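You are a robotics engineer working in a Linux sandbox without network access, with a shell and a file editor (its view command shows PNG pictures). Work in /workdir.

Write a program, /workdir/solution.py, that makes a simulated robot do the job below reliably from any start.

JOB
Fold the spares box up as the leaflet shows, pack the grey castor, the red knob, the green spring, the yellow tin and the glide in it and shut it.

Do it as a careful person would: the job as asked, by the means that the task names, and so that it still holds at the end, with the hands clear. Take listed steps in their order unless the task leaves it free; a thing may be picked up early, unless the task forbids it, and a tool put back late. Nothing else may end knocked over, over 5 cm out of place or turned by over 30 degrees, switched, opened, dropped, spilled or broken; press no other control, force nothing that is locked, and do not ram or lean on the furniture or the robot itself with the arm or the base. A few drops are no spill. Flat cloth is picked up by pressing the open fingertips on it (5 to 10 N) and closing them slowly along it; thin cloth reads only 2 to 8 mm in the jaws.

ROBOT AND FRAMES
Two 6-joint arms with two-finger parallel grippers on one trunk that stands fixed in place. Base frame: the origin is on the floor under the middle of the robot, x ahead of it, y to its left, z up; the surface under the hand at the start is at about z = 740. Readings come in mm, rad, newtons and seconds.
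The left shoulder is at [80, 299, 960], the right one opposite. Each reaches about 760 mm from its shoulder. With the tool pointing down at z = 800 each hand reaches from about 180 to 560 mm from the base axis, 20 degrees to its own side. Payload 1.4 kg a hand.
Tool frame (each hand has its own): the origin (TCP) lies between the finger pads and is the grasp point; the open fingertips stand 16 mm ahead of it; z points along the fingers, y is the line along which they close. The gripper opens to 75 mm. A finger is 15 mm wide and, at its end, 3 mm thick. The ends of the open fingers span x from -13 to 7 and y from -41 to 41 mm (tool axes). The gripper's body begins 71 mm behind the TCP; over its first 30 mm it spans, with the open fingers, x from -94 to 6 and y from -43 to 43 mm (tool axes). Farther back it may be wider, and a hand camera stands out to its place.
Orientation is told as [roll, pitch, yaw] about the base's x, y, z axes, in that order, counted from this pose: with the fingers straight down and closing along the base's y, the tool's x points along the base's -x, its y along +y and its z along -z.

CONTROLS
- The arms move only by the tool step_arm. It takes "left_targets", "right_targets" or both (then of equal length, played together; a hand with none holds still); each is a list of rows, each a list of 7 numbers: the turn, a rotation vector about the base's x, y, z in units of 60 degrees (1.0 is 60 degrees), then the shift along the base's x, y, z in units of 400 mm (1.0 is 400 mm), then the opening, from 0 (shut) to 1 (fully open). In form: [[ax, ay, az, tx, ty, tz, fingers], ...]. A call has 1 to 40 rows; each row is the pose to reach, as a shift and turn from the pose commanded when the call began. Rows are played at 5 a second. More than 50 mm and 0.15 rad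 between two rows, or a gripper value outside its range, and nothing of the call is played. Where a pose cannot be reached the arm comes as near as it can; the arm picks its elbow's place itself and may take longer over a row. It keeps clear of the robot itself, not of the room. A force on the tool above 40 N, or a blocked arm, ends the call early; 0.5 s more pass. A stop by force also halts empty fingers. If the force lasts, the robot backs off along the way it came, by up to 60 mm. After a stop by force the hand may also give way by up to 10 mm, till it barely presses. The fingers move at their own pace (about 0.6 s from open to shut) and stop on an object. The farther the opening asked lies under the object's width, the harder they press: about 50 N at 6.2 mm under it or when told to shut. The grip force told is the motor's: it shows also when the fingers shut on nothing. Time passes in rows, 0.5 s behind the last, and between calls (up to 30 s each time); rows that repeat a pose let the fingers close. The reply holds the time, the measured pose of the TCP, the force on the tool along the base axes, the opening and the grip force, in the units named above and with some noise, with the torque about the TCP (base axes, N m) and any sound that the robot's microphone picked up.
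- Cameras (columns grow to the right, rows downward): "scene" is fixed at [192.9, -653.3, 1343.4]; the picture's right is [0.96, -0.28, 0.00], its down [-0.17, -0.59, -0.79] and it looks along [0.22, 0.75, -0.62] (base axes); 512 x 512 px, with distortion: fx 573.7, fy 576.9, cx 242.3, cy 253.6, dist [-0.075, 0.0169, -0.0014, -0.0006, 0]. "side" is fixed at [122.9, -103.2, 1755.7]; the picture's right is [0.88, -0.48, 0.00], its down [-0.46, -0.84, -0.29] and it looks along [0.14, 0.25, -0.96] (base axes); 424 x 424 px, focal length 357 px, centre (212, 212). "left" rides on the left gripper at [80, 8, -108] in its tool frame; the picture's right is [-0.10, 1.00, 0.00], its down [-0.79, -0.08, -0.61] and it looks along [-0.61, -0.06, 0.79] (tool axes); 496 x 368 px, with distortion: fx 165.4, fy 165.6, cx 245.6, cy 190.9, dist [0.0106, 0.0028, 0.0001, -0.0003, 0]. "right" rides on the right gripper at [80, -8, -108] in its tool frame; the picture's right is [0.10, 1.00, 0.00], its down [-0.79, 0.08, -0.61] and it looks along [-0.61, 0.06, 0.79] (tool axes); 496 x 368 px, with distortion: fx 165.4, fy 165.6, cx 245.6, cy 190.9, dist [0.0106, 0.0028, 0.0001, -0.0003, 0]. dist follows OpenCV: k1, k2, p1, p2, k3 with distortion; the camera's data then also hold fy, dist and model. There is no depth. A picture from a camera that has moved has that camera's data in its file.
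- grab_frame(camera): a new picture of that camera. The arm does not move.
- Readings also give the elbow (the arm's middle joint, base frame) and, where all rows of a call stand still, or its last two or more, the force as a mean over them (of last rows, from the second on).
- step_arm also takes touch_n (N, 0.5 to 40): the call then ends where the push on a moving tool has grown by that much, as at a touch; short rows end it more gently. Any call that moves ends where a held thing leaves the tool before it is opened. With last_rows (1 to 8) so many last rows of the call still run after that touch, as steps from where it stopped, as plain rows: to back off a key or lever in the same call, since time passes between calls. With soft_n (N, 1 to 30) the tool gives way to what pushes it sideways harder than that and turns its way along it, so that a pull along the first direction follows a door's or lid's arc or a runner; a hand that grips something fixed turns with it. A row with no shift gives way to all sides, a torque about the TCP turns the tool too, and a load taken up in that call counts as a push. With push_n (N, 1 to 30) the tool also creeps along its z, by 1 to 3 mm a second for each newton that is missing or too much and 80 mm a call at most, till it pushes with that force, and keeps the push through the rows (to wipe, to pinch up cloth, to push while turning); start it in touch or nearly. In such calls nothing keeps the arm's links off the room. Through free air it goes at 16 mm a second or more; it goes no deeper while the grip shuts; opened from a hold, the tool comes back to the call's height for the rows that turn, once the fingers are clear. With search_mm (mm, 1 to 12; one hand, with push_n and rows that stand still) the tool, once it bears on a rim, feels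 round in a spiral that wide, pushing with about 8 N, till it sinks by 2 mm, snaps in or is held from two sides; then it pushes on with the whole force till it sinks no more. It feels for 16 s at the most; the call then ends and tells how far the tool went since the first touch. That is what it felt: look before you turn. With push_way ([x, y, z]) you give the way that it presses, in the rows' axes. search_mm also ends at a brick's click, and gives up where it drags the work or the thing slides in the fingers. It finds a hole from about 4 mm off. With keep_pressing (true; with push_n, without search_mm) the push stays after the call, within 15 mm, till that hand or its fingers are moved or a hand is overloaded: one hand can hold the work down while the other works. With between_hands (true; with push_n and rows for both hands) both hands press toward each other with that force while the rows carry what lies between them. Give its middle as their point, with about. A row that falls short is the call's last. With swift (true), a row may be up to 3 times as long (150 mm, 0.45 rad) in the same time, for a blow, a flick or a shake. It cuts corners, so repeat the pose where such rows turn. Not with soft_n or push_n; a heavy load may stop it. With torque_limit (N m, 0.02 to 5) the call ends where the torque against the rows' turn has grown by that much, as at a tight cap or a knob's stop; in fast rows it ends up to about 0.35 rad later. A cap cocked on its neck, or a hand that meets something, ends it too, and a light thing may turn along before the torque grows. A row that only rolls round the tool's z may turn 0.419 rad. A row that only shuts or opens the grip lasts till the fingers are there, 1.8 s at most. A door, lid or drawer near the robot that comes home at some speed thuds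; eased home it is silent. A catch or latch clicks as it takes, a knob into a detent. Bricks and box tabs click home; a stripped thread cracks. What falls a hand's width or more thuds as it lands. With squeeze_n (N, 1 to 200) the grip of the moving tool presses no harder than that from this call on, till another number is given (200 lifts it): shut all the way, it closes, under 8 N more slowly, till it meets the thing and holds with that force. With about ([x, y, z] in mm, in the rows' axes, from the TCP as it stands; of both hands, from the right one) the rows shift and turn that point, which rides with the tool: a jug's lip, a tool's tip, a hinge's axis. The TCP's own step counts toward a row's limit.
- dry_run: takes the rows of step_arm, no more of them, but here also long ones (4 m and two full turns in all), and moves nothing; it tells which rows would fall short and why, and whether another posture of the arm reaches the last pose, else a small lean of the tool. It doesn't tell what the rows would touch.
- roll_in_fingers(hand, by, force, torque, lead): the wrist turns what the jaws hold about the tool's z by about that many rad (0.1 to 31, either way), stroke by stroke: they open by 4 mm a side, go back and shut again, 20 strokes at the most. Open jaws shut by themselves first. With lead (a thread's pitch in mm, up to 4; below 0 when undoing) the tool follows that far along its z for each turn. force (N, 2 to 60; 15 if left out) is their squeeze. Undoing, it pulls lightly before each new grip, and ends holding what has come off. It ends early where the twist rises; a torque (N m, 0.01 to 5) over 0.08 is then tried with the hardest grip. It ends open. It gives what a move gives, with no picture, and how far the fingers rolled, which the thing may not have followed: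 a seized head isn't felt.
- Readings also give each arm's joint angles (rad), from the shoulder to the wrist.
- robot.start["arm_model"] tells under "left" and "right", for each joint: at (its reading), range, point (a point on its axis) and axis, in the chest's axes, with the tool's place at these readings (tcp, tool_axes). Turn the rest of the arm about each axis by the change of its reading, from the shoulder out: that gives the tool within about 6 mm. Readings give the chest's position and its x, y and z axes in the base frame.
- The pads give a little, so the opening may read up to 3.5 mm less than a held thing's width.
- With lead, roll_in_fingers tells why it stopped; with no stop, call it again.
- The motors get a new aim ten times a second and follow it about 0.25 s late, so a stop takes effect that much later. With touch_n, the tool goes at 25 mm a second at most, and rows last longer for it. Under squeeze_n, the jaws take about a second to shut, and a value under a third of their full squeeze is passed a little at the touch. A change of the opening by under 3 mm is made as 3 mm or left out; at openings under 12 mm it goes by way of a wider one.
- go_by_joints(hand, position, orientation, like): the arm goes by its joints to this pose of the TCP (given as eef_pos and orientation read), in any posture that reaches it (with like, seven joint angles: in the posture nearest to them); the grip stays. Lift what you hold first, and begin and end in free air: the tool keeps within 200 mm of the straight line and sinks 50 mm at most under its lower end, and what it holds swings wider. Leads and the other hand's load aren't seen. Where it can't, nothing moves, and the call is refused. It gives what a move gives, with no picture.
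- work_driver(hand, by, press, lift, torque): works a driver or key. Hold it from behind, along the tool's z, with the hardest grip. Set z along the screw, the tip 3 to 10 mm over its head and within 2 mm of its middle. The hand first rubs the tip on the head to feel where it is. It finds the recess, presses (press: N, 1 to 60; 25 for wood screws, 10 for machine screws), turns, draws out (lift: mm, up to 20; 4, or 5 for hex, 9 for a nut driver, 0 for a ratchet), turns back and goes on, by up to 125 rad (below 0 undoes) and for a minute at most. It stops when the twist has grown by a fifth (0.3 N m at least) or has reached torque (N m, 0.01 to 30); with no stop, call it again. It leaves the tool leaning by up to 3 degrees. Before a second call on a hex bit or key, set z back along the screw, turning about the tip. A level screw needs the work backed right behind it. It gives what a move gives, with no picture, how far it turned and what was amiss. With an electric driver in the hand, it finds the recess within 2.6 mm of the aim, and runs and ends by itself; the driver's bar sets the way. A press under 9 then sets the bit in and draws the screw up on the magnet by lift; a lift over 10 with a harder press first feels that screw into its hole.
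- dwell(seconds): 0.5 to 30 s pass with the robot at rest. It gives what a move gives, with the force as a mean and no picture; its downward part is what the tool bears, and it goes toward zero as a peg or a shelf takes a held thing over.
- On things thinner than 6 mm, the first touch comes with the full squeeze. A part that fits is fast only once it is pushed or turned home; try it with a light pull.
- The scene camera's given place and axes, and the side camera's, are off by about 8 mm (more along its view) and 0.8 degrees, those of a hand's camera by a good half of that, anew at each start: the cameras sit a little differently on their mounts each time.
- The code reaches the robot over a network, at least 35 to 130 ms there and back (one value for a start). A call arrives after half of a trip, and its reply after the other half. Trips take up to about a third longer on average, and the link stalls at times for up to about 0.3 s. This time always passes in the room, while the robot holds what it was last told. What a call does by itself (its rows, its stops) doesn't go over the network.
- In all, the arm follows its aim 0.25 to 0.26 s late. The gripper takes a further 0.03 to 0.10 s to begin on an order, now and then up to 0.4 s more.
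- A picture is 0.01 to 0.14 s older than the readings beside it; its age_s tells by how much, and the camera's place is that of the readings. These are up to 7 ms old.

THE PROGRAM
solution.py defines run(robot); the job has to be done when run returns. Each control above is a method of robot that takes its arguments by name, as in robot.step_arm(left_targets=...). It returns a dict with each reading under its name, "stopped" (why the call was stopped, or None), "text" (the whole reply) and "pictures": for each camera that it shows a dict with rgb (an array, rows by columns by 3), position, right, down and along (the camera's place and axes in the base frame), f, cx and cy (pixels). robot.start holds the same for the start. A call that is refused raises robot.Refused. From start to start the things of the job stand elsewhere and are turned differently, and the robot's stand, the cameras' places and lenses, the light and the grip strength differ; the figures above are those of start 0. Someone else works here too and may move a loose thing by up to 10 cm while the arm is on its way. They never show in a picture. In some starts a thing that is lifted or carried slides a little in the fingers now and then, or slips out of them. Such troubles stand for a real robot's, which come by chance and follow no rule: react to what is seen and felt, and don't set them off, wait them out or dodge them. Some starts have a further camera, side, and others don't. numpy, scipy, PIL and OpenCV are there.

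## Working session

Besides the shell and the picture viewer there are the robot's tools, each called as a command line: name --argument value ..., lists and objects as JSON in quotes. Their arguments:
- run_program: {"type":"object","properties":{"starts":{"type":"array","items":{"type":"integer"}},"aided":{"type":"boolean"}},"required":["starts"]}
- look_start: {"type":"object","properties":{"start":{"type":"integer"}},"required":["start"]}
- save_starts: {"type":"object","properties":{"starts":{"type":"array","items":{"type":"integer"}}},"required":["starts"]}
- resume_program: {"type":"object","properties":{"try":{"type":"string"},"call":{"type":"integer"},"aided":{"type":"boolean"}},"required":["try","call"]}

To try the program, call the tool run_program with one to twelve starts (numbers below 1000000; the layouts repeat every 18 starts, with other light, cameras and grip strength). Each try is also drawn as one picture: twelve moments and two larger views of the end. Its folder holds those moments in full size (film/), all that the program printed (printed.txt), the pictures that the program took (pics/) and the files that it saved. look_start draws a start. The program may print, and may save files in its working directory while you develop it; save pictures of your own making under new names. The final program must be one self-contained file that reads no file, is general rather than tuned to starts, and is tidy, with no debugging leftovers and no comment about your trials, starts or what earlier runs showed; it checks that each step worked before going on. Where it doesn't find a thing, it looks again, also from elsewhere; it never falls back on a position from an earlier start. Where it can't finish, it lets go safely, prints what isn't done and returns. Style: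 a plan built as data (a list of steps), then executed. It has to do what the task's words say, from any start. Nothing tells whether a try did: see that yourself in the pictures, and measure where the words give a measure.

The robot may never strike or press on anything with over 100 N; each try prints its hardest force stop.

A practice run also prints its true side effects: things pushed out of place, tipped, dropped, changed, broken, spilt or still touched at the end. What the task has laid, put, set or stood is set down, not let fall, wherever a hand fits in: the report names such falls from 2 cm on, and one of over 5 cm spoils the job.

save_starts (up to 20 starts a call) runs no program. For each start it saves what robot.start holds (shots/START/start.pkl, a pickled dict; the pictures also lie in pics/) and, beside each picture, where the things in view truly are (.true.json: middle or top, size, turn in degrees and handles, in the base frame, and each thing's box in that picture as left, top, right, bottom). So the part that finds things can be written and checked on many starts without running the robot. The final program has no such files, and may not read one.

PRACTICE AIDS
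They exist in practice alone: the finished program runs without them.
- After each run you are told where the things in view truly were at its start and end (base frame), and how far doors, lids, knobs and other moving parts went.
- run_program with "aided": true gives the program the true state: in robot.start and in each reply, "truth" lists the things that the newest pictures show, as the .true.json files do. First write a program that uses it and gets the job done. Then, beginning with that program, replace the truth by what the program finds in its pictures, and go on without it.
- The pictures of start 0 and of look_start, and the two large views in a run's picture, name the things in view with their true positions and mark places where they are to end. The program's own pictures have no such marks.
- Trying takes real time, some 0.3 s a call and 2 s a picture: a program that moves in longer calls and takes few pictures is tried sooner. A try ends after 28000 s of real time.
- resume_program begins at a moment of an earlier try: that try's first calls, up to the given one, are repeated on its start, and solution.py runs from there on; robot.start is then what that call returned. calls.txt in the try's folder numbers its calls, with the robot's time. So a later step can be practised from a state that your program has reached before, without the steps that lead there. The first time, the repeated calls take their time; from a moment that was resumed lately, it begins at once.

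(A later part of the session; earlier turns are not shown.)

```bash
cd /workdir; cat src/f_fold.py
```

```text
from e_move import *
# ---------------------------------------------------------------- folding

FLAT = panel_frames({})
AT_FRONT = (*FRONT, *FRONT_EARS, 'left tab', 'right tab', 'base')
OVERLAP = 12  # by which the fingertips reach past the edge of a panel that they push


def free_edge(name):
    """The middle and half the length of a panel's free edge, along its crease."""
    corners = apply(inverse(crease_frame(name)), vec(*PANELS[name].corners.T, 0))
    ends = corners[corners[:, 0] > PANELS[name].width - 0.5, 1]
    return ends.mean(), np.ptp(ends) / 2


def outward(angle):
    """Direction of a panel that is folded by this angle, and the normal of its outer face."""
    c, s = np.cos(rad(angle)), np.sin(rad(angle))
    return vec(c, 0, s), vec(s, 0, -c)


def overhang(R):
    """By how many degrees the fingers lean over an edge that they push towards -x."""
    return np.degrees(np.arctan((stands_out(R, [-1, 0, 0], 25) - stands_out(R, [-1, 0, 0], 5)) / 21))


class Folder(Mover):
    """The strokes that fold the card."""

    def hinge(self, name):
        return self.belief.box() @ FLAT[name] @ crease_frame(name)

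    def cracking(self, name):
        """One open finger pins the card beside a crease; the other grips the flap's edge and tips it up."""
        width, (middle, half) = PANELS[name].width, free_edge(name)
        span, lying = OPEN - 5, self.lying()

        def moves(arm, options):
            along, flip, lean, most = options.T
            F = self.hinge(name)

            def move(tilt, opening, height=0, down=0, inward=0, lift=0, **more):
                at = vec(np.where(lean * flip < 0, 5, -7) * (lean != 0), -flip * opening / 2, TIP[2])
                R = spin(1, -rad(tilt)) @ spin(0, rad(lean)) @ hand(-90 * flip)
                return Move(F @ place(R, vec(width - span, along, HALF + height), at), opening,
                            times(F[:3, :3], vec(-inward, 0, -down)), F[:3, 1] * -lift * opening, at,
                            touches=lying, **more)

            press = arm.firmest(move(0, OPEN).pose, move(0, OPEN).at)
            cost = abs(along - middle) / 100 + abs(lean) / 20 + (19 - press) / 3 + (47 - most) / 25
            tips = [move(most * u, span, 0, press - k, 4 + 4 * k, 4 * k, grip=22)
                    for u, k in zip(np.linspace(0.06, 1, 10), np.minimum(1, np.arange(1, 11) / 4))]
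            return [move(-3, OPEN, 50, cost=cost), move(-3, OPEN, 14, step=12), move(-3, OPEN, 0, step=3), move(-3, OPEN, 0, 8, lift=-3),
                    move(-3, OPEN, 0, press, lift=-3), move(-3, span, 0, press, 4, -3, grip=22, pause=5), *tips,
                    move(most, OPEN, 0, press - 4), move(0, OPEN), move(0, OPEN, 60)]

        if name == 'inner':
            return Stroke(grid(range(-24, 25, 12), (-1, 1), range(-24, 25, 8), [47]), moves)
        return Stroke(grid(middle + np.linspace(-1, 1, 5) * (half - 12), (-1, 1), range(-24, 25, 8), (27, 37, 47)), moves)

    def crack(self, name):
        arm, moves, _ = self.begin(self.cracking(name))
        for retry in range(3):
            outwards = rigid(p=2.5 * retry * self.hinge(name)[:3, 0])
            *land, press, grip = [replace(m, pose=outwards @ m.pose, torque=m.torque * (1 + 2 * retry)) for m in moves[1:6]]
            self.follow(arm, land)
            self.play()
            self.note('touch', arm)
            self.follow(arm, [press, grip])
            self.play(squeeze_n=12)
            self.note('gripped', arm)
            if arm.width > 53 or retry == 2:
                break
            self.follow(arm, [replace(press, pause=2), land[1]])
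        self.follow(arm, moves[6:-1])
        self.play()
        self.follow(arm, moves[-1:])
        self.play(squeeze_n=UNLIMITED)
        self.end(None)

    def pushing(self, root, name, folds, R, along, yields, overlap, share=0.85):
        """The shut fingers bear on a panel's edge or outer face while the crease `yields` gives way."""
        F, frames = self.hinge(root), panel_frames(self.belief.folds() | folds)
        to_root = inverse(frames[PANELS[root].parent] @ crease_frame(root))
        panel, crease = (to_root @ frames[n] @ crease_frame(n) for n in (name, yields))
        angle = (np.degrees(np.arctan2(panel[2, 0], panel[0, 0])) + 90) % 360 - 90
        edge = apply(panel, [PANELS[name].width, 0, -HALF])
        way, normal = outward(np.maximum(angle, 90 + np.degrees(np.arcsin(R[..., 0, 2]))))
        tip = edge - (min(overlap, edge[2] + 1) if angle < 90 else overlap) * way + stands_out(R, -normal)[..., None] * normal + vec(0, along, 0)
        lever = edge - overlap * outward(angle)[0] * (angle > 85) - crease[:3, 3]
        slope = (np.degrees(np.arctan2(lever[2], lever[0])) + 90) % 360 - 90
        radial, across = outward(slope)
        need = share * crease_moment(yields, folds[yields] + 3, self.belief.folds()[yields]) / np.linalg.norm(lever)
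        slant = np.clip(90 + overhang(R) - slope - 22, 0, 62)
        force = -need * (across + np.tan(rad(slant))[..., None] * radial)
        return Move(F @ place(R, tip), 0, times(F[:3, :3], force), folds=folds, touches=(name,), step=12)

    def folding_over(self, name, angle):
        """A raised flap is pushed over until it nearly lies on its neighbour, so that it springs back upright."""
        middle, half = free_edge(name)

        def moves(arm, options):
            along, R = options.T[0], hand(*options.T[1:])
            rest, away = max(self.belief.folds()[name], 6), self.hinge(name)[:3, 0]
            path = [self.pushing(name, name, {name: a}, R, along, name, OVERLAP) for a in np.linspace(rest, angle, 9)]
            cost = abs(along - middle) / 150 + (np.maximum(overhang(R) + 12, 0) / 16) ** 2 + np.hypot(*options.T[2:]) / 80
            return [clear(path[0], 9 * away + 65 * UP, cost=cost), clear(path[0], 9 * away + 8 * UP, step=20),
                    clear(path[0], 9 * away, step=4), *path]

        options = grid(middle + np.linspace(-1, 1, 5) * (half - 12), range(-90, 91, 30), (-24, -12, 0, 12), (-20, 0, 20))
        return Stroke(options[overhang(hand(*options.T[1:])) < 24], moves)

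    def drive(self, arm, holder, path, angles, lead=15):
        """Push along a path of moves no faster than the card follows; returns the angle that was reached."""
        tips, forces = np.array([apply(move.pose, move.at) for move in path]), np.array([move.force for move in path])
        sizes = np.linalg.norm(forces, axis=1)
        reached, goal, share, stuck, pull = angles[0], 0, 1.0, 0, np.zeros(3)
        self.follow(arm, [replace(path[0], force=forces[0] / 2, step=3, pause=1)], holder)
        for tried in range(int(np.ptp(angles) / 8) + 6):
            self.play()
            here = apply(arm.pose(), arm.at)
            now = np.argmin(np.linalg.norm(tips - here, axis=1) + 99 * (abs(angles - reached) > 60))
            gained, reached, stray = angles[now] - reached, angles[now], here - tips[now]
            self.note(f'   {reached:.0f} s{share:.1f} {np.round(apply(inverse(self.belief.box()), tips[now]))}', arm)
            stuck = (stuck + 1) * (gained < 2 and tried > 0)
            if reached > angles[-1] - 2 or stuck > 3:
                break
            if tried:
                share = np.clip(share + np.interp(gained / lead, [0.1, 0.6, 1, 1.5, 2.5], [0.3, 0, 0, -0.3, -0.55]), 0.4, 2.2)
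            if 60 < reached < 100 and gained > lead / 2:
                share = min(share, 0.8)
            if reached > 80:
                pull = capped(pull - 0.5 * arm.force_for(stray), 3.5)
            else:
                pull = min(share - 1, 1) * 2.5 * UP * (share > 1)
            goal, soon = max(goal, np.argmin(abs(angles - reached - lead))), min(now + 4, len(path) - 1)
            ahead = tips[goal] + stray * np.interp(reached, [65, 90], [0.8, 0]) - here
            force, soft = share * sizes[goal] / sizes[soon] * forces[soon] + pull, arm.softness(arm.plan, arm.at)
            scale = min(1, 26 / np.linalg.norm(force + np.linalg.solve(soft, ahead)), 90 / np.linalg.norm(ahead + soft @ force))
            pose = place(path[goal].pose[:3, :3], here + scale * ahead, arm.at)
            self.follow(arm, [replace(path[goal], pose=pose, force=scale * force, step=8)], holder)
        self.play()
        self.note('*driven', arm)
        return reached

    def holding_for(self, name):
        """Where to hold the card while this flap is folded over."""
        def beside(work):
            return apply(crease_frame(name), [-90, work[0], 0])[:2]

        if name.endswith('side'):
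            return self.holding(np.array([-55, -25, 5]) * PANELS[name].way[0], (-62, -30, 0, 30, 62), beside)
        if name == 'flap':
            return self.holding((-60, -30, 0, 30, 60), (160, 175, 190), beside)
        return self.holding(np.array([-60, -30, 0]) * PANELS[name].way[0], (142, 170, 200, 230, 260), beside)

    def fold_over(self, name, angle):
        arm, moves, holder = self.begin(self.folding_over(name, angle), self.holding_for(name))
        local, away = inverse(self.hinge(name)) @ moves[0].pose, self.hinge(name)[:3, 0]
        rest = max(self.belief.folds()[name], 6)

        def at(a, overlap=OVERLAP + 4 * (rest > 40), share=1.0):
            share *= np.interp(a, [50, 100, 130, 145], [1, 0.55, 0.55, 1 if name in SIDES else 0.55])
            return self.pushing(name, name, {name: a}, local[:3, :3], apply(local, TIP)[1], name, overlap, share)

        self.follow(arm, moves[:3], holder)
        if rest < 30:
            low = max(rest - 6, 6)
            angles, overlap = np.arange(low, 70, 1.0), PANELS[name].width * np.sin(rad(low)) + 1
            self.follow(arm, [clear(at(low, overlap), 7 * away, step=4)], holder)
            reached = self.drive(arm, holder, [at(a, overlap) for a in angles], angles)
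            rest = max(rest, rest_after(reached))
            self.follow(arm, [at((rest + reached) / 2, overlap, 0.3), clear(at(rest, overlap), 7 * away),
                              clear(at(rest), 7 * away, step=4)], holder)
        angles = np.arange(rest, angle + 1, 1.0)
        reached = self.drive(arm, holder, [at(a) for a in angles], angles)
        back = np.linspace(reached, rest_after(reached) - 8, 4)[1:]
        self.follow(arm, [*[at(a, share=u) for a, u in zip(back, (0.4, 0.15, 0))], clear(at(back[-1]), 8 * away + 45 * UP)], holder)
        self.play()
        self.end(holder)
        self.belief.expect_folds({name: rest_after(reached + 2)}, 6)

    def turning_ear(self, name, angle):
        """The ear is pinched from above and rolled round its upright crease, nearly on to the side wall."""
        s, t = PANELS[PANELS[name].parent].way[0], PANELS[name].way[1]

        def moves(arm, options):
            depth, flip, tilt, lean = options.T
            box, rest, back = self.belief.box(), self.belief.folds()[name], rest_after(angle)

            def move(a, opening=3, height=0, load=0.0, **more):
                yaw = rad(90 * t + s * t * a)
                point = vec(96.6 * s + 41 * np.cos(yaw), 73.3 * t + 41 * np.sin(yaw), WALL - depth + height)
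                force = load / 2 / 41 * s * t * vec(-np.sin(yaw), np.cos(yaw), 0)
                return Move(box @ place(spin(2, yaw) @ hand(flip, tilt, lean), point), opening, box[:3, :3] @ force,
                            load / 2 * s * t * UP, folds={name: a}, touches=(name,), grip=3 * (opening == 3), **more)

            cost = (20 - depth) / 30 + abs(tilt) / 100 + abs(lean) / 20
            return [move(rest, 40, 50, cost=cost), move(rest, 36, step=12), move(rest, pause=4),
                    *[move(a, load=crease_moment(name, a, rest)) for a in np.linspace(rest, angle, 9)[1:]],
                    move(angle, load=crease_moment(name, angle, rest), pause=6),
                    move((angle + back) / 2, load=60), move(back), move(back, 22, pause=2), move(back, 22, 50)]

        return Stroke(grid((14, 20), (0, 180), (-24, -12, 0, 12), (-9, 0, 9)), moves)

    def holding_anywhere(self):
        return self.holding((-50, 0, 50), (-165, -105, -40, 0, 40, 105, 165), lambda work: (0, 0))

    def turn_ear(self, name, angle):
        arm, moves, holder = self.begin(self.turning_ear(name, angle), self.holding_anywhere())
        for part in (moves[:3], moves[3:-4]):
            self.follow(arm, part)
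            self.play()
            self.note('ear', arm)
            if arm.width < 1.0:
                raise Trouble(f'the {name} is not in the fingers')
        behind = np.degrees(rotvec(arm.plan[:3, :3] @ arm.pose()[:3, :3].T)[2]) * np.sign(moves[-5].torque[2])
        self.follow(arm, moves[-4:])
        self.play()
        self.end(holder, 7)
        self.belief.expect_folds({name: rest_after(angle - 2 - max(behind, 0))}, 3)

    def straddle(self, options, inner, opening, height, down=0, outside=3, **more):
        """One finger outside the standing front wall and the other on the inner wall, which is folded this far."""
        along, flip, lean = options.T
        R = spin(0, rad(lean)) @ hand(90 * flip)
        pose = self.hinge('front') @ place(R, vec(outside - opening / 2, along, height + stands_out(R, -UP, 4)))
        return Move(pose, opening, -down * UP, folds=dict(zip(FRONT, (90, 90, inner))), touches=AT_FRONT, **{'step': 12} | more)

    def rolling_front(self):
        """One finger raises the front and rolls the inner wall over; then both squeeze the double wall at its foot."""
        span = 52

        def moves(arm, options):
            along, flip, lean = options.T
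            away, R = self.hinge('front')[:3, 0], spin(0, rad(lean)) @ hand(90 * flip)
            front, top, inner = rest = [max(self.belief.folds()[name], 0) for name in FRONT]
            straddle, cost = functools.partial(self.straddle, options), abs(along) / 100 + abs(lean) / 25

            def lift(angles, yields='front', overlap=16, share=0.85):
                move = self.pushing('front', 'inner', dict(zip(FRONT, angles)), R, along, yields, overlap, share)
                return replace(move, pose=rigid(p=away * span / 2) @ move.pose, opening=span, touches=AT_FRONT,
                               at=vec(0, flip * span / 2, TIP[2]), step=16)

            def unhook(angle):
                move = self.pushing('front', 'front', {'front': angle}, R, along, 'front', 14)
                return replace(move, pose=rigid(p=-away * OPEN / 2) @ move.pose, opening=OPEN, touches=AT_FRONT,
                               at=vec(0, -flip * OPEN / 2, TIP[2]))

            squeeze = [straddle(70, 28, 8), straddle(80, 19, 10), straddle(90, 10, 14, grip=10, pause=4),
                       straddle(90, 26, 8, pause=2), straddle(90, 26, 85)]
            if self.rolled():
                return [straddle(90, 40, 100, outside=12, cost=cost), straddle(90, 40, 30, outside=12), *squeeze]
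            roll = [straddle(25, span, 38, 7, outside=10, pause=1), straddle(35, 44, 27, 6), straddle(50, 39, 17, 7),
                    straddle(60, 37, 5, 8, pause=1), *squeeze]
            if front > 35 and inner > 48:  # the inner wall lies hooked over the ears
                return [clear(unhook(front), 12 * away + 70 * UP, cost=cost), clear(unhook(front), 12 * away),
                        *map(unhook, np.linspace(front, 90, 4)), straddle(25, OPEN, 42), *roll]
            first = lift(rest)
            path = [clear(first, 12 * away + 70 * UP, cost=cost), clear(first, 12 * away + 8 * UP, step=20),
                    clear(first, 12 * away, step=4), replace(first, step=4)]
            if front < 15:
                front, low = 22, lift((22, top, inner), overlap=8)
                path += [*[lift((a, top + 7, inner + 6), overlap=8) for a in (8, 18, 30, 42, 54)],
                         lift((36, top + 3, inner + 3), overlap=8, share=0.3), clear(low, 5 * away),
                         clear(lift((22, top, inner)), 5 * away, step=4)]
            return [*path, *[lift((a, top + 7, inner + 6)) for a in np.linspace(front + 8, 90, 6)],
                    *[lift((90, a, max(15, inner)), 'top') for a in (30, 45, 60) if a > top + 7],
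                    straddle(0, span, 62, 4, outside=10, pause=1), *roll]

        return Stroke(grid((-20, 0, 20), (-1, 1), range(-24, 25, 8)), moves)

    def rolled(self):
        folds = self.belief.folds()
        return folds['front'] > 75 and folds['top'] + folds['inner'] > 150

    def holding_base(self):
        """A hold on the base that stays well clear of the back ears, which a touch would leave standing out."""
        return self.holding((-50, -25, 0, 25, 50), (35, 55), lambda work: (0, 0), folds=dict.fromkeys(BACK_EARS, 108))

    def sink(self, arm, holder, above, move):
        """Go down to a pose against the spring of the card, in line; if stuck, try again from above and harder."""
        pull = np.zeros(3)
        for harder in (0, 4, 8):
            pull = capped(pull + 0.6 * arm.force_for(arm.lag() * [1, 1, 0]) * [1, 1, 0], 6)
            self.follow(arm, [replace(above, force=above.force + pull), replace(move, force=move.force + pull - harder * UP)], holder)
            self.play()
            self.note('*sunk', arm)
            if arm.lag()[2] > -8:
                return
        raise Trouble('the fingers do not get down beside the front wall')

    def roll_front(self):
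        rolled = self.rolled()
        arm, moves, holder = self.begin(self.rolling_front(), self.holding_base())
        self.follow(arm, moves[:2 if rolled else -9], holder)
        self.play()
        self.note('*over', arm)
        if not rolled:
            self.sink(arm, holder, *moves[-10:-8])
            self.follow(arm, moves[-8:-6], holder)
            self.play()
            self.sink(arm, holder, *moves[-7:-5])
        self.follow(arm, moves[-5:-3], holder)
        for height in (0, 3, 3, 7):
            if caught := self.squeeze_front(arm, replace(moves[-3], pose=shift(0, 0, height) @ moves[-3].pose)):
                break
            self.follow(arm, [replace(moves[-4], pause=2), clear(moves[-4], 14 * UP, pause=2)])
        self.follow(arm, moves[-2:-1], holder)
        self.play()
        self.follow(arm, moves[-1:], holder)
        self.play(squeeze_n=UNLIMITED)
        self.end(holder)
        self.belief.expect_folds(dict.fromkeys(FRONT, 90), 2)
        return caught

    def squeeze_front(self, arm, move):
        """Squeeze the double wall, pull it down and ease off; it widens if its tabs have found their slots."""
        self.follow(arm, [move])
        self.play(squeeze_n=UNLIMITED)
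        self.note('*rolled', arm)
        tight = arm.width
        arm.go(shift(0, 0, -8) @ arm.plan, -11 * UP)
        for squeeze in (12, 7, 4, 2):
            arm.wait(2)
            self.play(squeeze_n=squeeze)
        self.note('*eased', arm)
        return self.clicks > 0 or 0.35 < arm.width - tight < 3

    def press_top(self, x, y):
        """Press on the box from above at this place."""
        arm, moves, _ = self.begin(self.holding([x], [y], None, on_wall=True))
        self.follow(arm, moves)
        arm.wait(3)
        self.play()
        self.note('*pressed', arm)
        arm.rise(40)
        self.play()
        self.end(None)
```

```bash
cd /workdir; cat src/g_lid.py src/h_job.py
```

```text
from f_fold import *


class Lidder(Folder):
    def lifting_lid(self):
        """A wing is pinched and led up, so that the lid no longer lies on the table."""
        def moves(arm, options):
            number, along, flip, lean, slip = options.T
            s, folds, box = 1 - 2 * number, self.belief.folds(), self.belief.box()

            def move(back, lid, opening=3, height=0, up=0, **more):
                bent = {'back': back, 'lid': lid}
                frames = panel_frames(folds | bent)
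                pose = box @ self.pinch(WINGS, (number, s * along, flip, s * (lean - slip * (back + lid))), 26 + height, bent)
                return Move(pose, opening, up * (box @ frames['lid'])[:3, 2], folds=bent, touches=WINGS,
                            grip=3 * (opening == 3), **more)

            rest = rest_after(52)
            return [move(0, 0, 34, 50, cost=abs(lean + 30) / 40 + slip), move(0, 0, 34, step=12), move(0, 0, pause=3),
                    move(14, 8, up=2), move(33, 11, up=2.5), move(52, 12, up=2.5, pause=8),
                    move(rest, 1), move(rest, 1, 30, pause=2), move(rest, 1, 30, 50)]

        return Stroke(grid((0, 1), (190, 205, 220), (-1, 1), (-40, -30, -20, -10), (0, 0.25, 0.5)), moves)

    def tray_hold(self):
        return self.holding((-50, -25, 0, 25, 50), (-30, -10, 15), lambda work: (0, 15), leans=(0, 28, 38))

    def lift_lid(self):
        arm, moves, holder = self.begin(self.lifting_lid(), self.tray_hold())
        self.follow(arm, moves[1:3], holder)
        self.play(squeeze_n=10)
        self.note('wing', arm)
        self.follow(arm, moves[3:6], holder)
        self.play()
        self.note('*lifted', arm)
        self.follow(arm, moves[6:-1], holder)
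        self.play()
        self.follow(arm, moves[-1:], holder)
        self.play(squeeze_n=UNLIMITED)
        self.end(holder)
        self.belief.expect_folds({'back': rest_after(52), 'lid': 1}, 5)

    def on_lid(self, R, along, back, lid, deepest=80, share=1.0):
        """The shut fingers bear on the lid from behind, the nearer its crease the farther it has come over."""
        overlap = np.interp(back + lid, [70, 115], [28, deepest])
        move = self.pushing('back', 'lid', {'back': back, 'lid': lid}, R, along, 'back' if back < 89 else 'lid', overlap, share)
        return replace(move, touches=('lid', 'flap'), step=20)

    def swinging_lid(self, last, deepest):
        """The lid is pushed until the back wall stands, and on until the lid's crease is at `last`."""
        folds = self.belief.folds()
        start, upright = np.array([folds['back'], folds['lid']]), np.array([90, min(last, 22 + folds['lid'])])
        path = [*np.linspace(start, upright, 7), *np.linspace(upright, (90, last), 3)[1:]]

        def moves(arm, options):
            along, R = options.T[0], hand(*options.T[1:])
            away, pushes = self.hinge('back')[:3, 0], [self.on_lid(R, along, *angles, deepest) for angles in path]
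            cost = abs(along) / 100 + abs(options.T[3]) / 80 + (overhang(R) + 25) ** 2 / 2000
            return [clear(pushes[0], 40 * away + 55 * UP, cost=cost), clear(pushes[0], 34 * away, step=15),
                    replace(pushes[0], step=5), *pushes[1:]]

        options = grid((-30, 0, 30), range(-90, 91, 30), (-42, -30, -18), (-20, 0, 20))
        return Stroke(options[overhang(hand(*options.T[1:])) < 5], moves)

    def raise_back(self):
        arm, moves, holder = self.begin(self.swinging_lid(22, 28), self.tray_hold())
        self.follow(arm, moves[1:], holder)
        arm.wait(8)
        self.play()
        self.note('*back up', arm)
        self.follow(arm, [replace(move, force=move.force * u) for move, u in zip(moves[-3:4:-1], (0.6, 0.3, 0, 0))], holder)
        arm.go(rigid(p=20 * self.hinge('back')[:3, 0] + 60 * UP) @ arm.plan)
        self.play()
        self.end(holder)
        self.belief.expect_folds({'back': 44, 'lid': 6}, 6)

    def tucking(self, lid):
        """The fingertips fold the flap under the lid, which stands at this angle, and lead it down into the box."""
        rest, reach = min(self.belief.folds()['flap'], 60), 28

        def moves(arm, options):
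            along, R, box = options.T[0], hand(*options.T[1:]), self.belief.box()

            def move(lid, flap, more=(0, 0, 0)):
                folds = {'back': 90, 'lid': lid, 'flap': flap}
                F, hinge = (panel_frames(folds)[name] @ crease_frame(name) for name in ('flap', 'lid'))
                point, inward = apply(F, [reach, 0, -HALF]), F[:3, 2]
                tip = point + vec(along, 0, 0) - stands_out(R, inward)[..., None] * inward
                way = hinge[:3, 3] - point  # a push straight at the lid's crease leaves the lid where it is
                force = way * (0.3 + 0.35 * crease_moment('flap', flap, rest) / reach) / (way @ inward) + more
                return Move(box @ place(R, tip), 0, box[:3, :3] @ force, folds=folds, touches=('flap', 'lid'), step=7)

            def beside(move, y, z, **more):
                return clear(move, box[:3, :3] @ [0, y, z], step=16, **more)

            first, last = move(lid, rest), move(76, 114, (0, 1, -2))
            return [beside(first, -34, 28, cost=abs(along) / 60 + abs(options.T[2]) / 60), beside(first, -10, 20), first,
                    *[move(lid, flap) for flap in (80, 100, 114, 114, 114)], move(69, 114, (0, 1, -2)), last,
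                    beside(last, -26, 14), beside(last, -45, 50)]

        return Stroke(grid((-30, 0, 30), range(-135, 181, 45), (-15, 0, 15), (32, 42)), moves)

    def steer(self, paths, extra):
        """Play the arms' moves one by one; a hand that has stayed behind adds to its `extra` push."""
        for moves in zip(*paths.values()):
            ways = [move.force / np.linalg.norm(move.force) for move in moves]
            for arm, move, way in zip(paths, moves, ways):
                self.follow(arm, [replace(move, force=capped(move.force + extra[arm] * way, 19))])
            self.play()
            for arm, move, way in zip(paths, moves, ways):
                extra[arm] += 0.7 * max(way @ arm.lag() - 1.5, 0) / max(way @ arm.softness(arm.plan, arm.at) @ way, 0.8)
                self.note('#' * (arm is list(paths)[0]) + f'steer {[round(v) for k, v in move.folds.items() if k in ("lid", "flap")]}', arm)

    def lid_under(self, arm, move):
        """The angle of the lid, told by how far the fingers on it are from where this move has them."""
        hinge = self.belief.box() @ panel_frames(move.folds)['lid'] @ crease_frame('lid')
        here, there = (apply(inverse(hinge) @ pose, TIP) for pose in (arm.pose(), move.pose))
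        return move.folds['lid'] + np.degrees((here[2] - there[2]) / there[0])

    def flap_is_in(self, arm, lid):
        """Look whether the flap of the nearly shut lid is behind the front wall, or sticks out over it."""
        self.belief.expect_folds({'lid': lid, 'flap': 58}, 4)
        for pose in self.telling_views(arm, ['flap'])[:1]:
            self.travel(arm, pose, 0).wait(2)
            self.play()
        return self.likeliest([self.picture(arm)], [{'flap': 180 - lid}])['flap'] > 60

    def wall_hold(self):
        return self.holding((-40, 0, 40), (-71,), lambda work: (0, -71), on_wall=True, leans=(32, 42))

    def lid_swing(self):
        """The swing that begins the shutting; a lid that is bent already is pushed near its crease, or its wings catch."""
        rest = self.belief.folds()['lid']
        return self.swinging_lid(max(38, rest + 8), 80 if rest < 25 else 120)

    def shut_lid(self):
        """One hand brings the lid down while the other tucks its flap in behind the front wall."""
        arm, moves, tucker = self.begin(self.lid_swing(), self.wall_hold())
        local = inverse(self.hinge('back')) @ moves[0].pose
        near, hold, half, down, low, shut = (
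            self.on_lid(local[:3, :3], apply(local, TIP)[1], 90, lid, share=share)
            for lid, share in ((50, 0.5), (58, 0.5), (69, 1.2), (76, 1.2), (82, 1.2), (92, 1.6)))
        self.follow(arm, moves[1:], tucker)
        self.play()
        self.end(tucker, 0)
        self.belief.expect_folds(moves[-1].folds, 4)
        option = self.chosen(self.tucking(60), arms=[tucker])[1]
        for _ in range(3):
            extra = {arm: 0.0, tucker: 0.0}
            self.travel(tucker, self.tucking(60).moves(tucker, option)[0].pose)
            self.play()
            self.steer({arm: [near, hold, hold]}, extra)
            _, above, *tuck, off, away = self.tucking(self.lid_under(arm, hold) + 2).moves(tucker, option)
            self.follow(tucker, [above])
            self.steer({arm: [hold] * (len(tuck) - 2) + [half, down], tucker: tuck}, extra)
            self.follow(tucker, [off, away])
            self.steer({arm: [low, low]}, extra)
            lid = self.lid_under(arm, low)
            if self.flap_is_in(tucker, lid) and lid > 76:
                break
        self.steer({arm: [shut] * 3}, extra)
        arm.rise(70)
        self.play()
        self.end(None)
        self.belief.expect_folds({'back': 88, 'lid': 92, 'flap': 85}, 3)
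from g_lid import *
# ---------------------------------------------------------------- the job


def guesses(angles):
    return [dict(zip(angles, row)) for row in grid(*angles.values())]


class Job(Lidder):
    """The steps of the plan. Each does the next thing that its goal still needs and says whether the goal is met."""

    doubts = in_the_way = ()
    surveyed = False

    def angle(self, name):
        return self.belief.folds()[name]

    def short_of(self, names, least):
        return sorted((name for name in names if self.angle(name) < least), key=lambda name: self.angle(name) < 7)

    def check(self):
        self.inspect(self.doubts)

    def find_things(self):
        self.survey()
        self.surveyed = True
        return True

    def stand_up(self, names, over, least):
        """Fold flaps so far over that they spring back to at least this angle."""
        def strokes(job, name):
            cost = job.choose(job.cracking(name))[0] if job.angle(name) < 7 else 0
            job.belief.expect_folds({name: max(job.angle(name), 14)}, 1)
            return cost if cost == np.inf else cost / 2 + job.choose(job.folding_over(name, over), job.holding_for(name))[0]

        if self.short_of(names, least):
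            name = self.pick(self.short_of(names, least), strokes, 2.9)
            rest, ears = self.angle(name), [ear for ear in EARS if PANELS[ear].parent == name]
            angle = min(max(over, rest + 78), 172)
            self.doubts = [guesses({name: np.arange(0, 42 if rest < 7 else rest_after(angle) + 9, 5)}),
                           *[guesses({ear: range(-45, 1, 5)}) for ear in ears]]
            if rest < 7:
                self.crack(name)
            else:
                self.fold_over(name, angle)
            self.check()
        return not self.short_of(names, least)

    def loosen_front(self):
        """Tip the front's free edge off the table while there is room for that."""
        self.make_room(lambda job: job.choose(job.cracking('inner'))[0], 1.5)
        self.doubts = [[{'top': a, 'inner': a * 0.6} for a in range(0, 20, 2)]]
        self.crack('inner')
        self.check()
        return self.angle('top') + self.angle('inner') / 2 > 4

    def ear_turn(self, name):
        """The cost of turning an ear in, in one go or two, and how far to turn it first."""
        rest, hold = self.angle(name), self.holding_anywhere()
        best = self.choose(self.turning_ear(name, 162), hold)[0] - 0.5, 162
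        for first in (90, 130, 55) if best[0] > 2.4 and rest < 15 else ():
            cost = self.choose(self.turning_ear(name, first), hold)[0]
            if cost < best[0]:
                self.belief.x[Belief.FOLDS[CREASES.index(name)]] = rest_after(first)
                best = min(best, (max(cost, self.choose(self.turning_ear(name, 162), hold)[0]), first))
                self.belief.x[Belief.FOLDS[CREASES.index(name)]] = rest
        return best

    def turn_ears_in(self, names):
        if self.short_of(names, 80):
            name = self.pick(self.short_of(names, 80), lambda job, name: job.ear_turn(name)[0], 2.9)
            self.doubts = [guesses({name: range(-45, 94, 8)})]
            self.turn_ear(name, self.ear_turn(name)[1])
        return not self.short_of(names, 80)

    def build_front(self):
        self.make_room(lambda job: job.choose(job.rolling_front(), job.holding_base())[0], 2.4)
        self.doubts = [[dict(zip(FRONT, (front, *bends))) for front in range(0, 60, 8)
                        for bends in ((8, 5), (22, 8), (36, 14), (46, 32), (68, 32), (55, 64))]]
        if not self.rolled():
            self.clicks = 0
        if self.clicks or self.roll_front():
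            for along in (0, -50, 50):
                self.press_top(along, -71)
                if self.clicks:
                    break
        self.check()
        return self.clicks > 0 and self.rolled()

    def lid_work(self):
        """The cost of the hardest stroke that is still to be made with the lid."""
        costs = []
        if self.angle('back') + self.angle('lid') < 14:
            costs.append(self.choose(self.lifting_lid(), self.tray_hold())[0])
            self.belief.expect_folds({'back': 20}, 1)
        if self.angle('back') < 35 and sum(costs) < np.inf:
            costs.append(self.choose(self.swinging_lid(22, 28), self.tray_hold())[0])
            self.belief.expect_folds({'back': 44, 'lid': 6}, 1)
        if sum(costs) < np.inf:
            costs.append(self.choose(self.lid_swing(), self.wall_hold())[0])
        return max(costs)

    def stand_back(self):
        if not self.turn_ears_in(self.in_the_way):
            return False
        self.make_room(Job.lid_work, 3)
        before, self.doubts = self.angle('back'), [guesses({'back': range(0, 70, 5), 'lid': range(0, 43, 7)})]
        if before + self.angle('lid') < 14:
            self.lift_lid()
        elif before < 35:
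            self.raise_back()
        self.check()
        if self.angle('back') < min(before + 8, 35):  # an ear that has swung out blocks the wall
            self.in_the_way = BACK_EARS
            self.belief.expect_folds(dict.fromkeys(BACK_EARS, 78), 1)
        return self.angle('back') > 35

    def put_in(self, name):
        self.doubts = ()
        if self.handled:
            self.find_again()
        if name not in self.packed:
            self.pack(name)
        return name in self.packed

    def close_up(self):
        self.doubts = [guesses({'back': range(0, 91, 10), 'lid': range(0, 61, 10), 'flap': (25, 55)})
                       + guesses({'back': [90], 'lid': (72, 79, 86), 'flap': [95]})]
        if self.angle('back') + self.angle('lid') < 160:
            self.make_room(Job.lid_work, 3.5)
            self.shut_lid()
            self.check()
        if self.angle('back') + self.angle('lid') > 160:
            self.press_top(0, -45)
            self.check()
        return self.angle('back') + self.angle('lid') > 174

    def let_go(self):
        """Set down what is carried, take the hands off the work and draw them back."""
        for arm in self.arms:
            arm.rows = []
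            if arm.load and arm.width > 4:
                self.travel(arm, shift(0, 0, 60) @ arm.load.pose).go(arm.load.pose, step=8).wait(2)
                self.play()
            arm.load, arm.bulk = None, 0.0
            arm.go(arm.pose()).wait(3, min(arm.width + 20, OPEN) if arm.width > 1 else 0)
        self.play(squeeze_n=UNLIMITED)
        for arm in 2 * sorted(self.arms, key=lambda arm: -arm.plan[2, 3]):
            try:
                self.back_off(arm)
            except Trouble as trouble:
                print(f'backing off: {trouble}')
        for arm in sorted(self.arms, key=lambda arm: arm.side * arm.plan[1, 3]):
            self.park(arm)

    def back_off(self, arm):
        """A short move, upwards if it can, that gains most room from the work and the other arm."""
        ways = grid((-30, 0, 30), (-30, 0, 30), (0, 20, 45))
        q = arm.joints(rigid(p=ways * np.linspace(0.25, 1, 4)[:, None, None]) @ arm.plan)
        room = np.array([self.clearances(arm, each, arm.width) for each in q])
        cost = np.exp(-np.clip(room, -4, 3)).sum((0, 2)) + np.linalg.norm(ways - 20 * UP, axis=1) / 200
        arm.go(rigid(p=ways[cost.argmin()]) @ arm.plan, step=10)
        self.play()

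    def recover(self):
        """After a trouble: hands off, and a fresh look at the box and the spares."""
        self.let_go()
        if self.surveyed:
            self.belief.loosen(6)
            self.check()
        if self.handled:
            self.find_again()

    def find_again(self):
        """Look for the spare that was last handled or missed."""
        lenses = self.views(self.FIRST_VIEWS)
        self.fit(lenses)
        self.seek([self.handled], lenses)
        if self.angle('front') > 80 and self.in_box(self.handled):
            self.packed.append(self.handled)
        self.handled = None


@dataclass
class Step:
    what: str
    action: callable
    arguments: tuple = ()
    tries: int = 5


PLAN = [Step('find the blank and the spares', Job.find_things),
        Step('fold the side walls up', Job.stand_up, (SIDES, 152, 84), 12),
        Step('lift the edge of the front', Job.loosen_front),
        Step('turn the four ears in', Job.turn_ears_in, (EARS,), 14),
        Step('raise the front and roll the inner wall in till its tabs click', Job.build_front, tries=7),
        Step('fold the wings up', Job.stand_up, (WINGS, 168, 87), 12),
        Step('fold the flap up', Job.stand_up, (('flap',), 108, 48), 7),
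        Step('raise the back wall', Job.stand_back, tries=10),
        *[Step(f'pack the {name}', Job.put_in, (name,), 7) for name in ('grey castor', 'red knob', 'green spring', 'yellow tin', 'glide')],
        Step('shut the lid', Job.close_up)]


def perform(job, step):
    """Work at a step until its goal is met; says whether it was."""
    for _ in range(step.tries):
        try:
            if step.action(job, *step.arguments):
                return True
        except Trouble as trouble:
            print(f'{step.what}: {trouble}')
            try:
                job.recover()
            except Trouble as again:
                print(f'looking again: {again}')
    return False


def run(robot):
    job = Job(robot)
    for number, step in enumerate(PLAN):
        if not perform(job, step):
            print('Not done: ' + '; '.join(step.what for step in PLAN[number:]))
            break
    try:
        job.let_go()
    except Trouble as trouble:
        print(f'drawing back: {trouble}')
```

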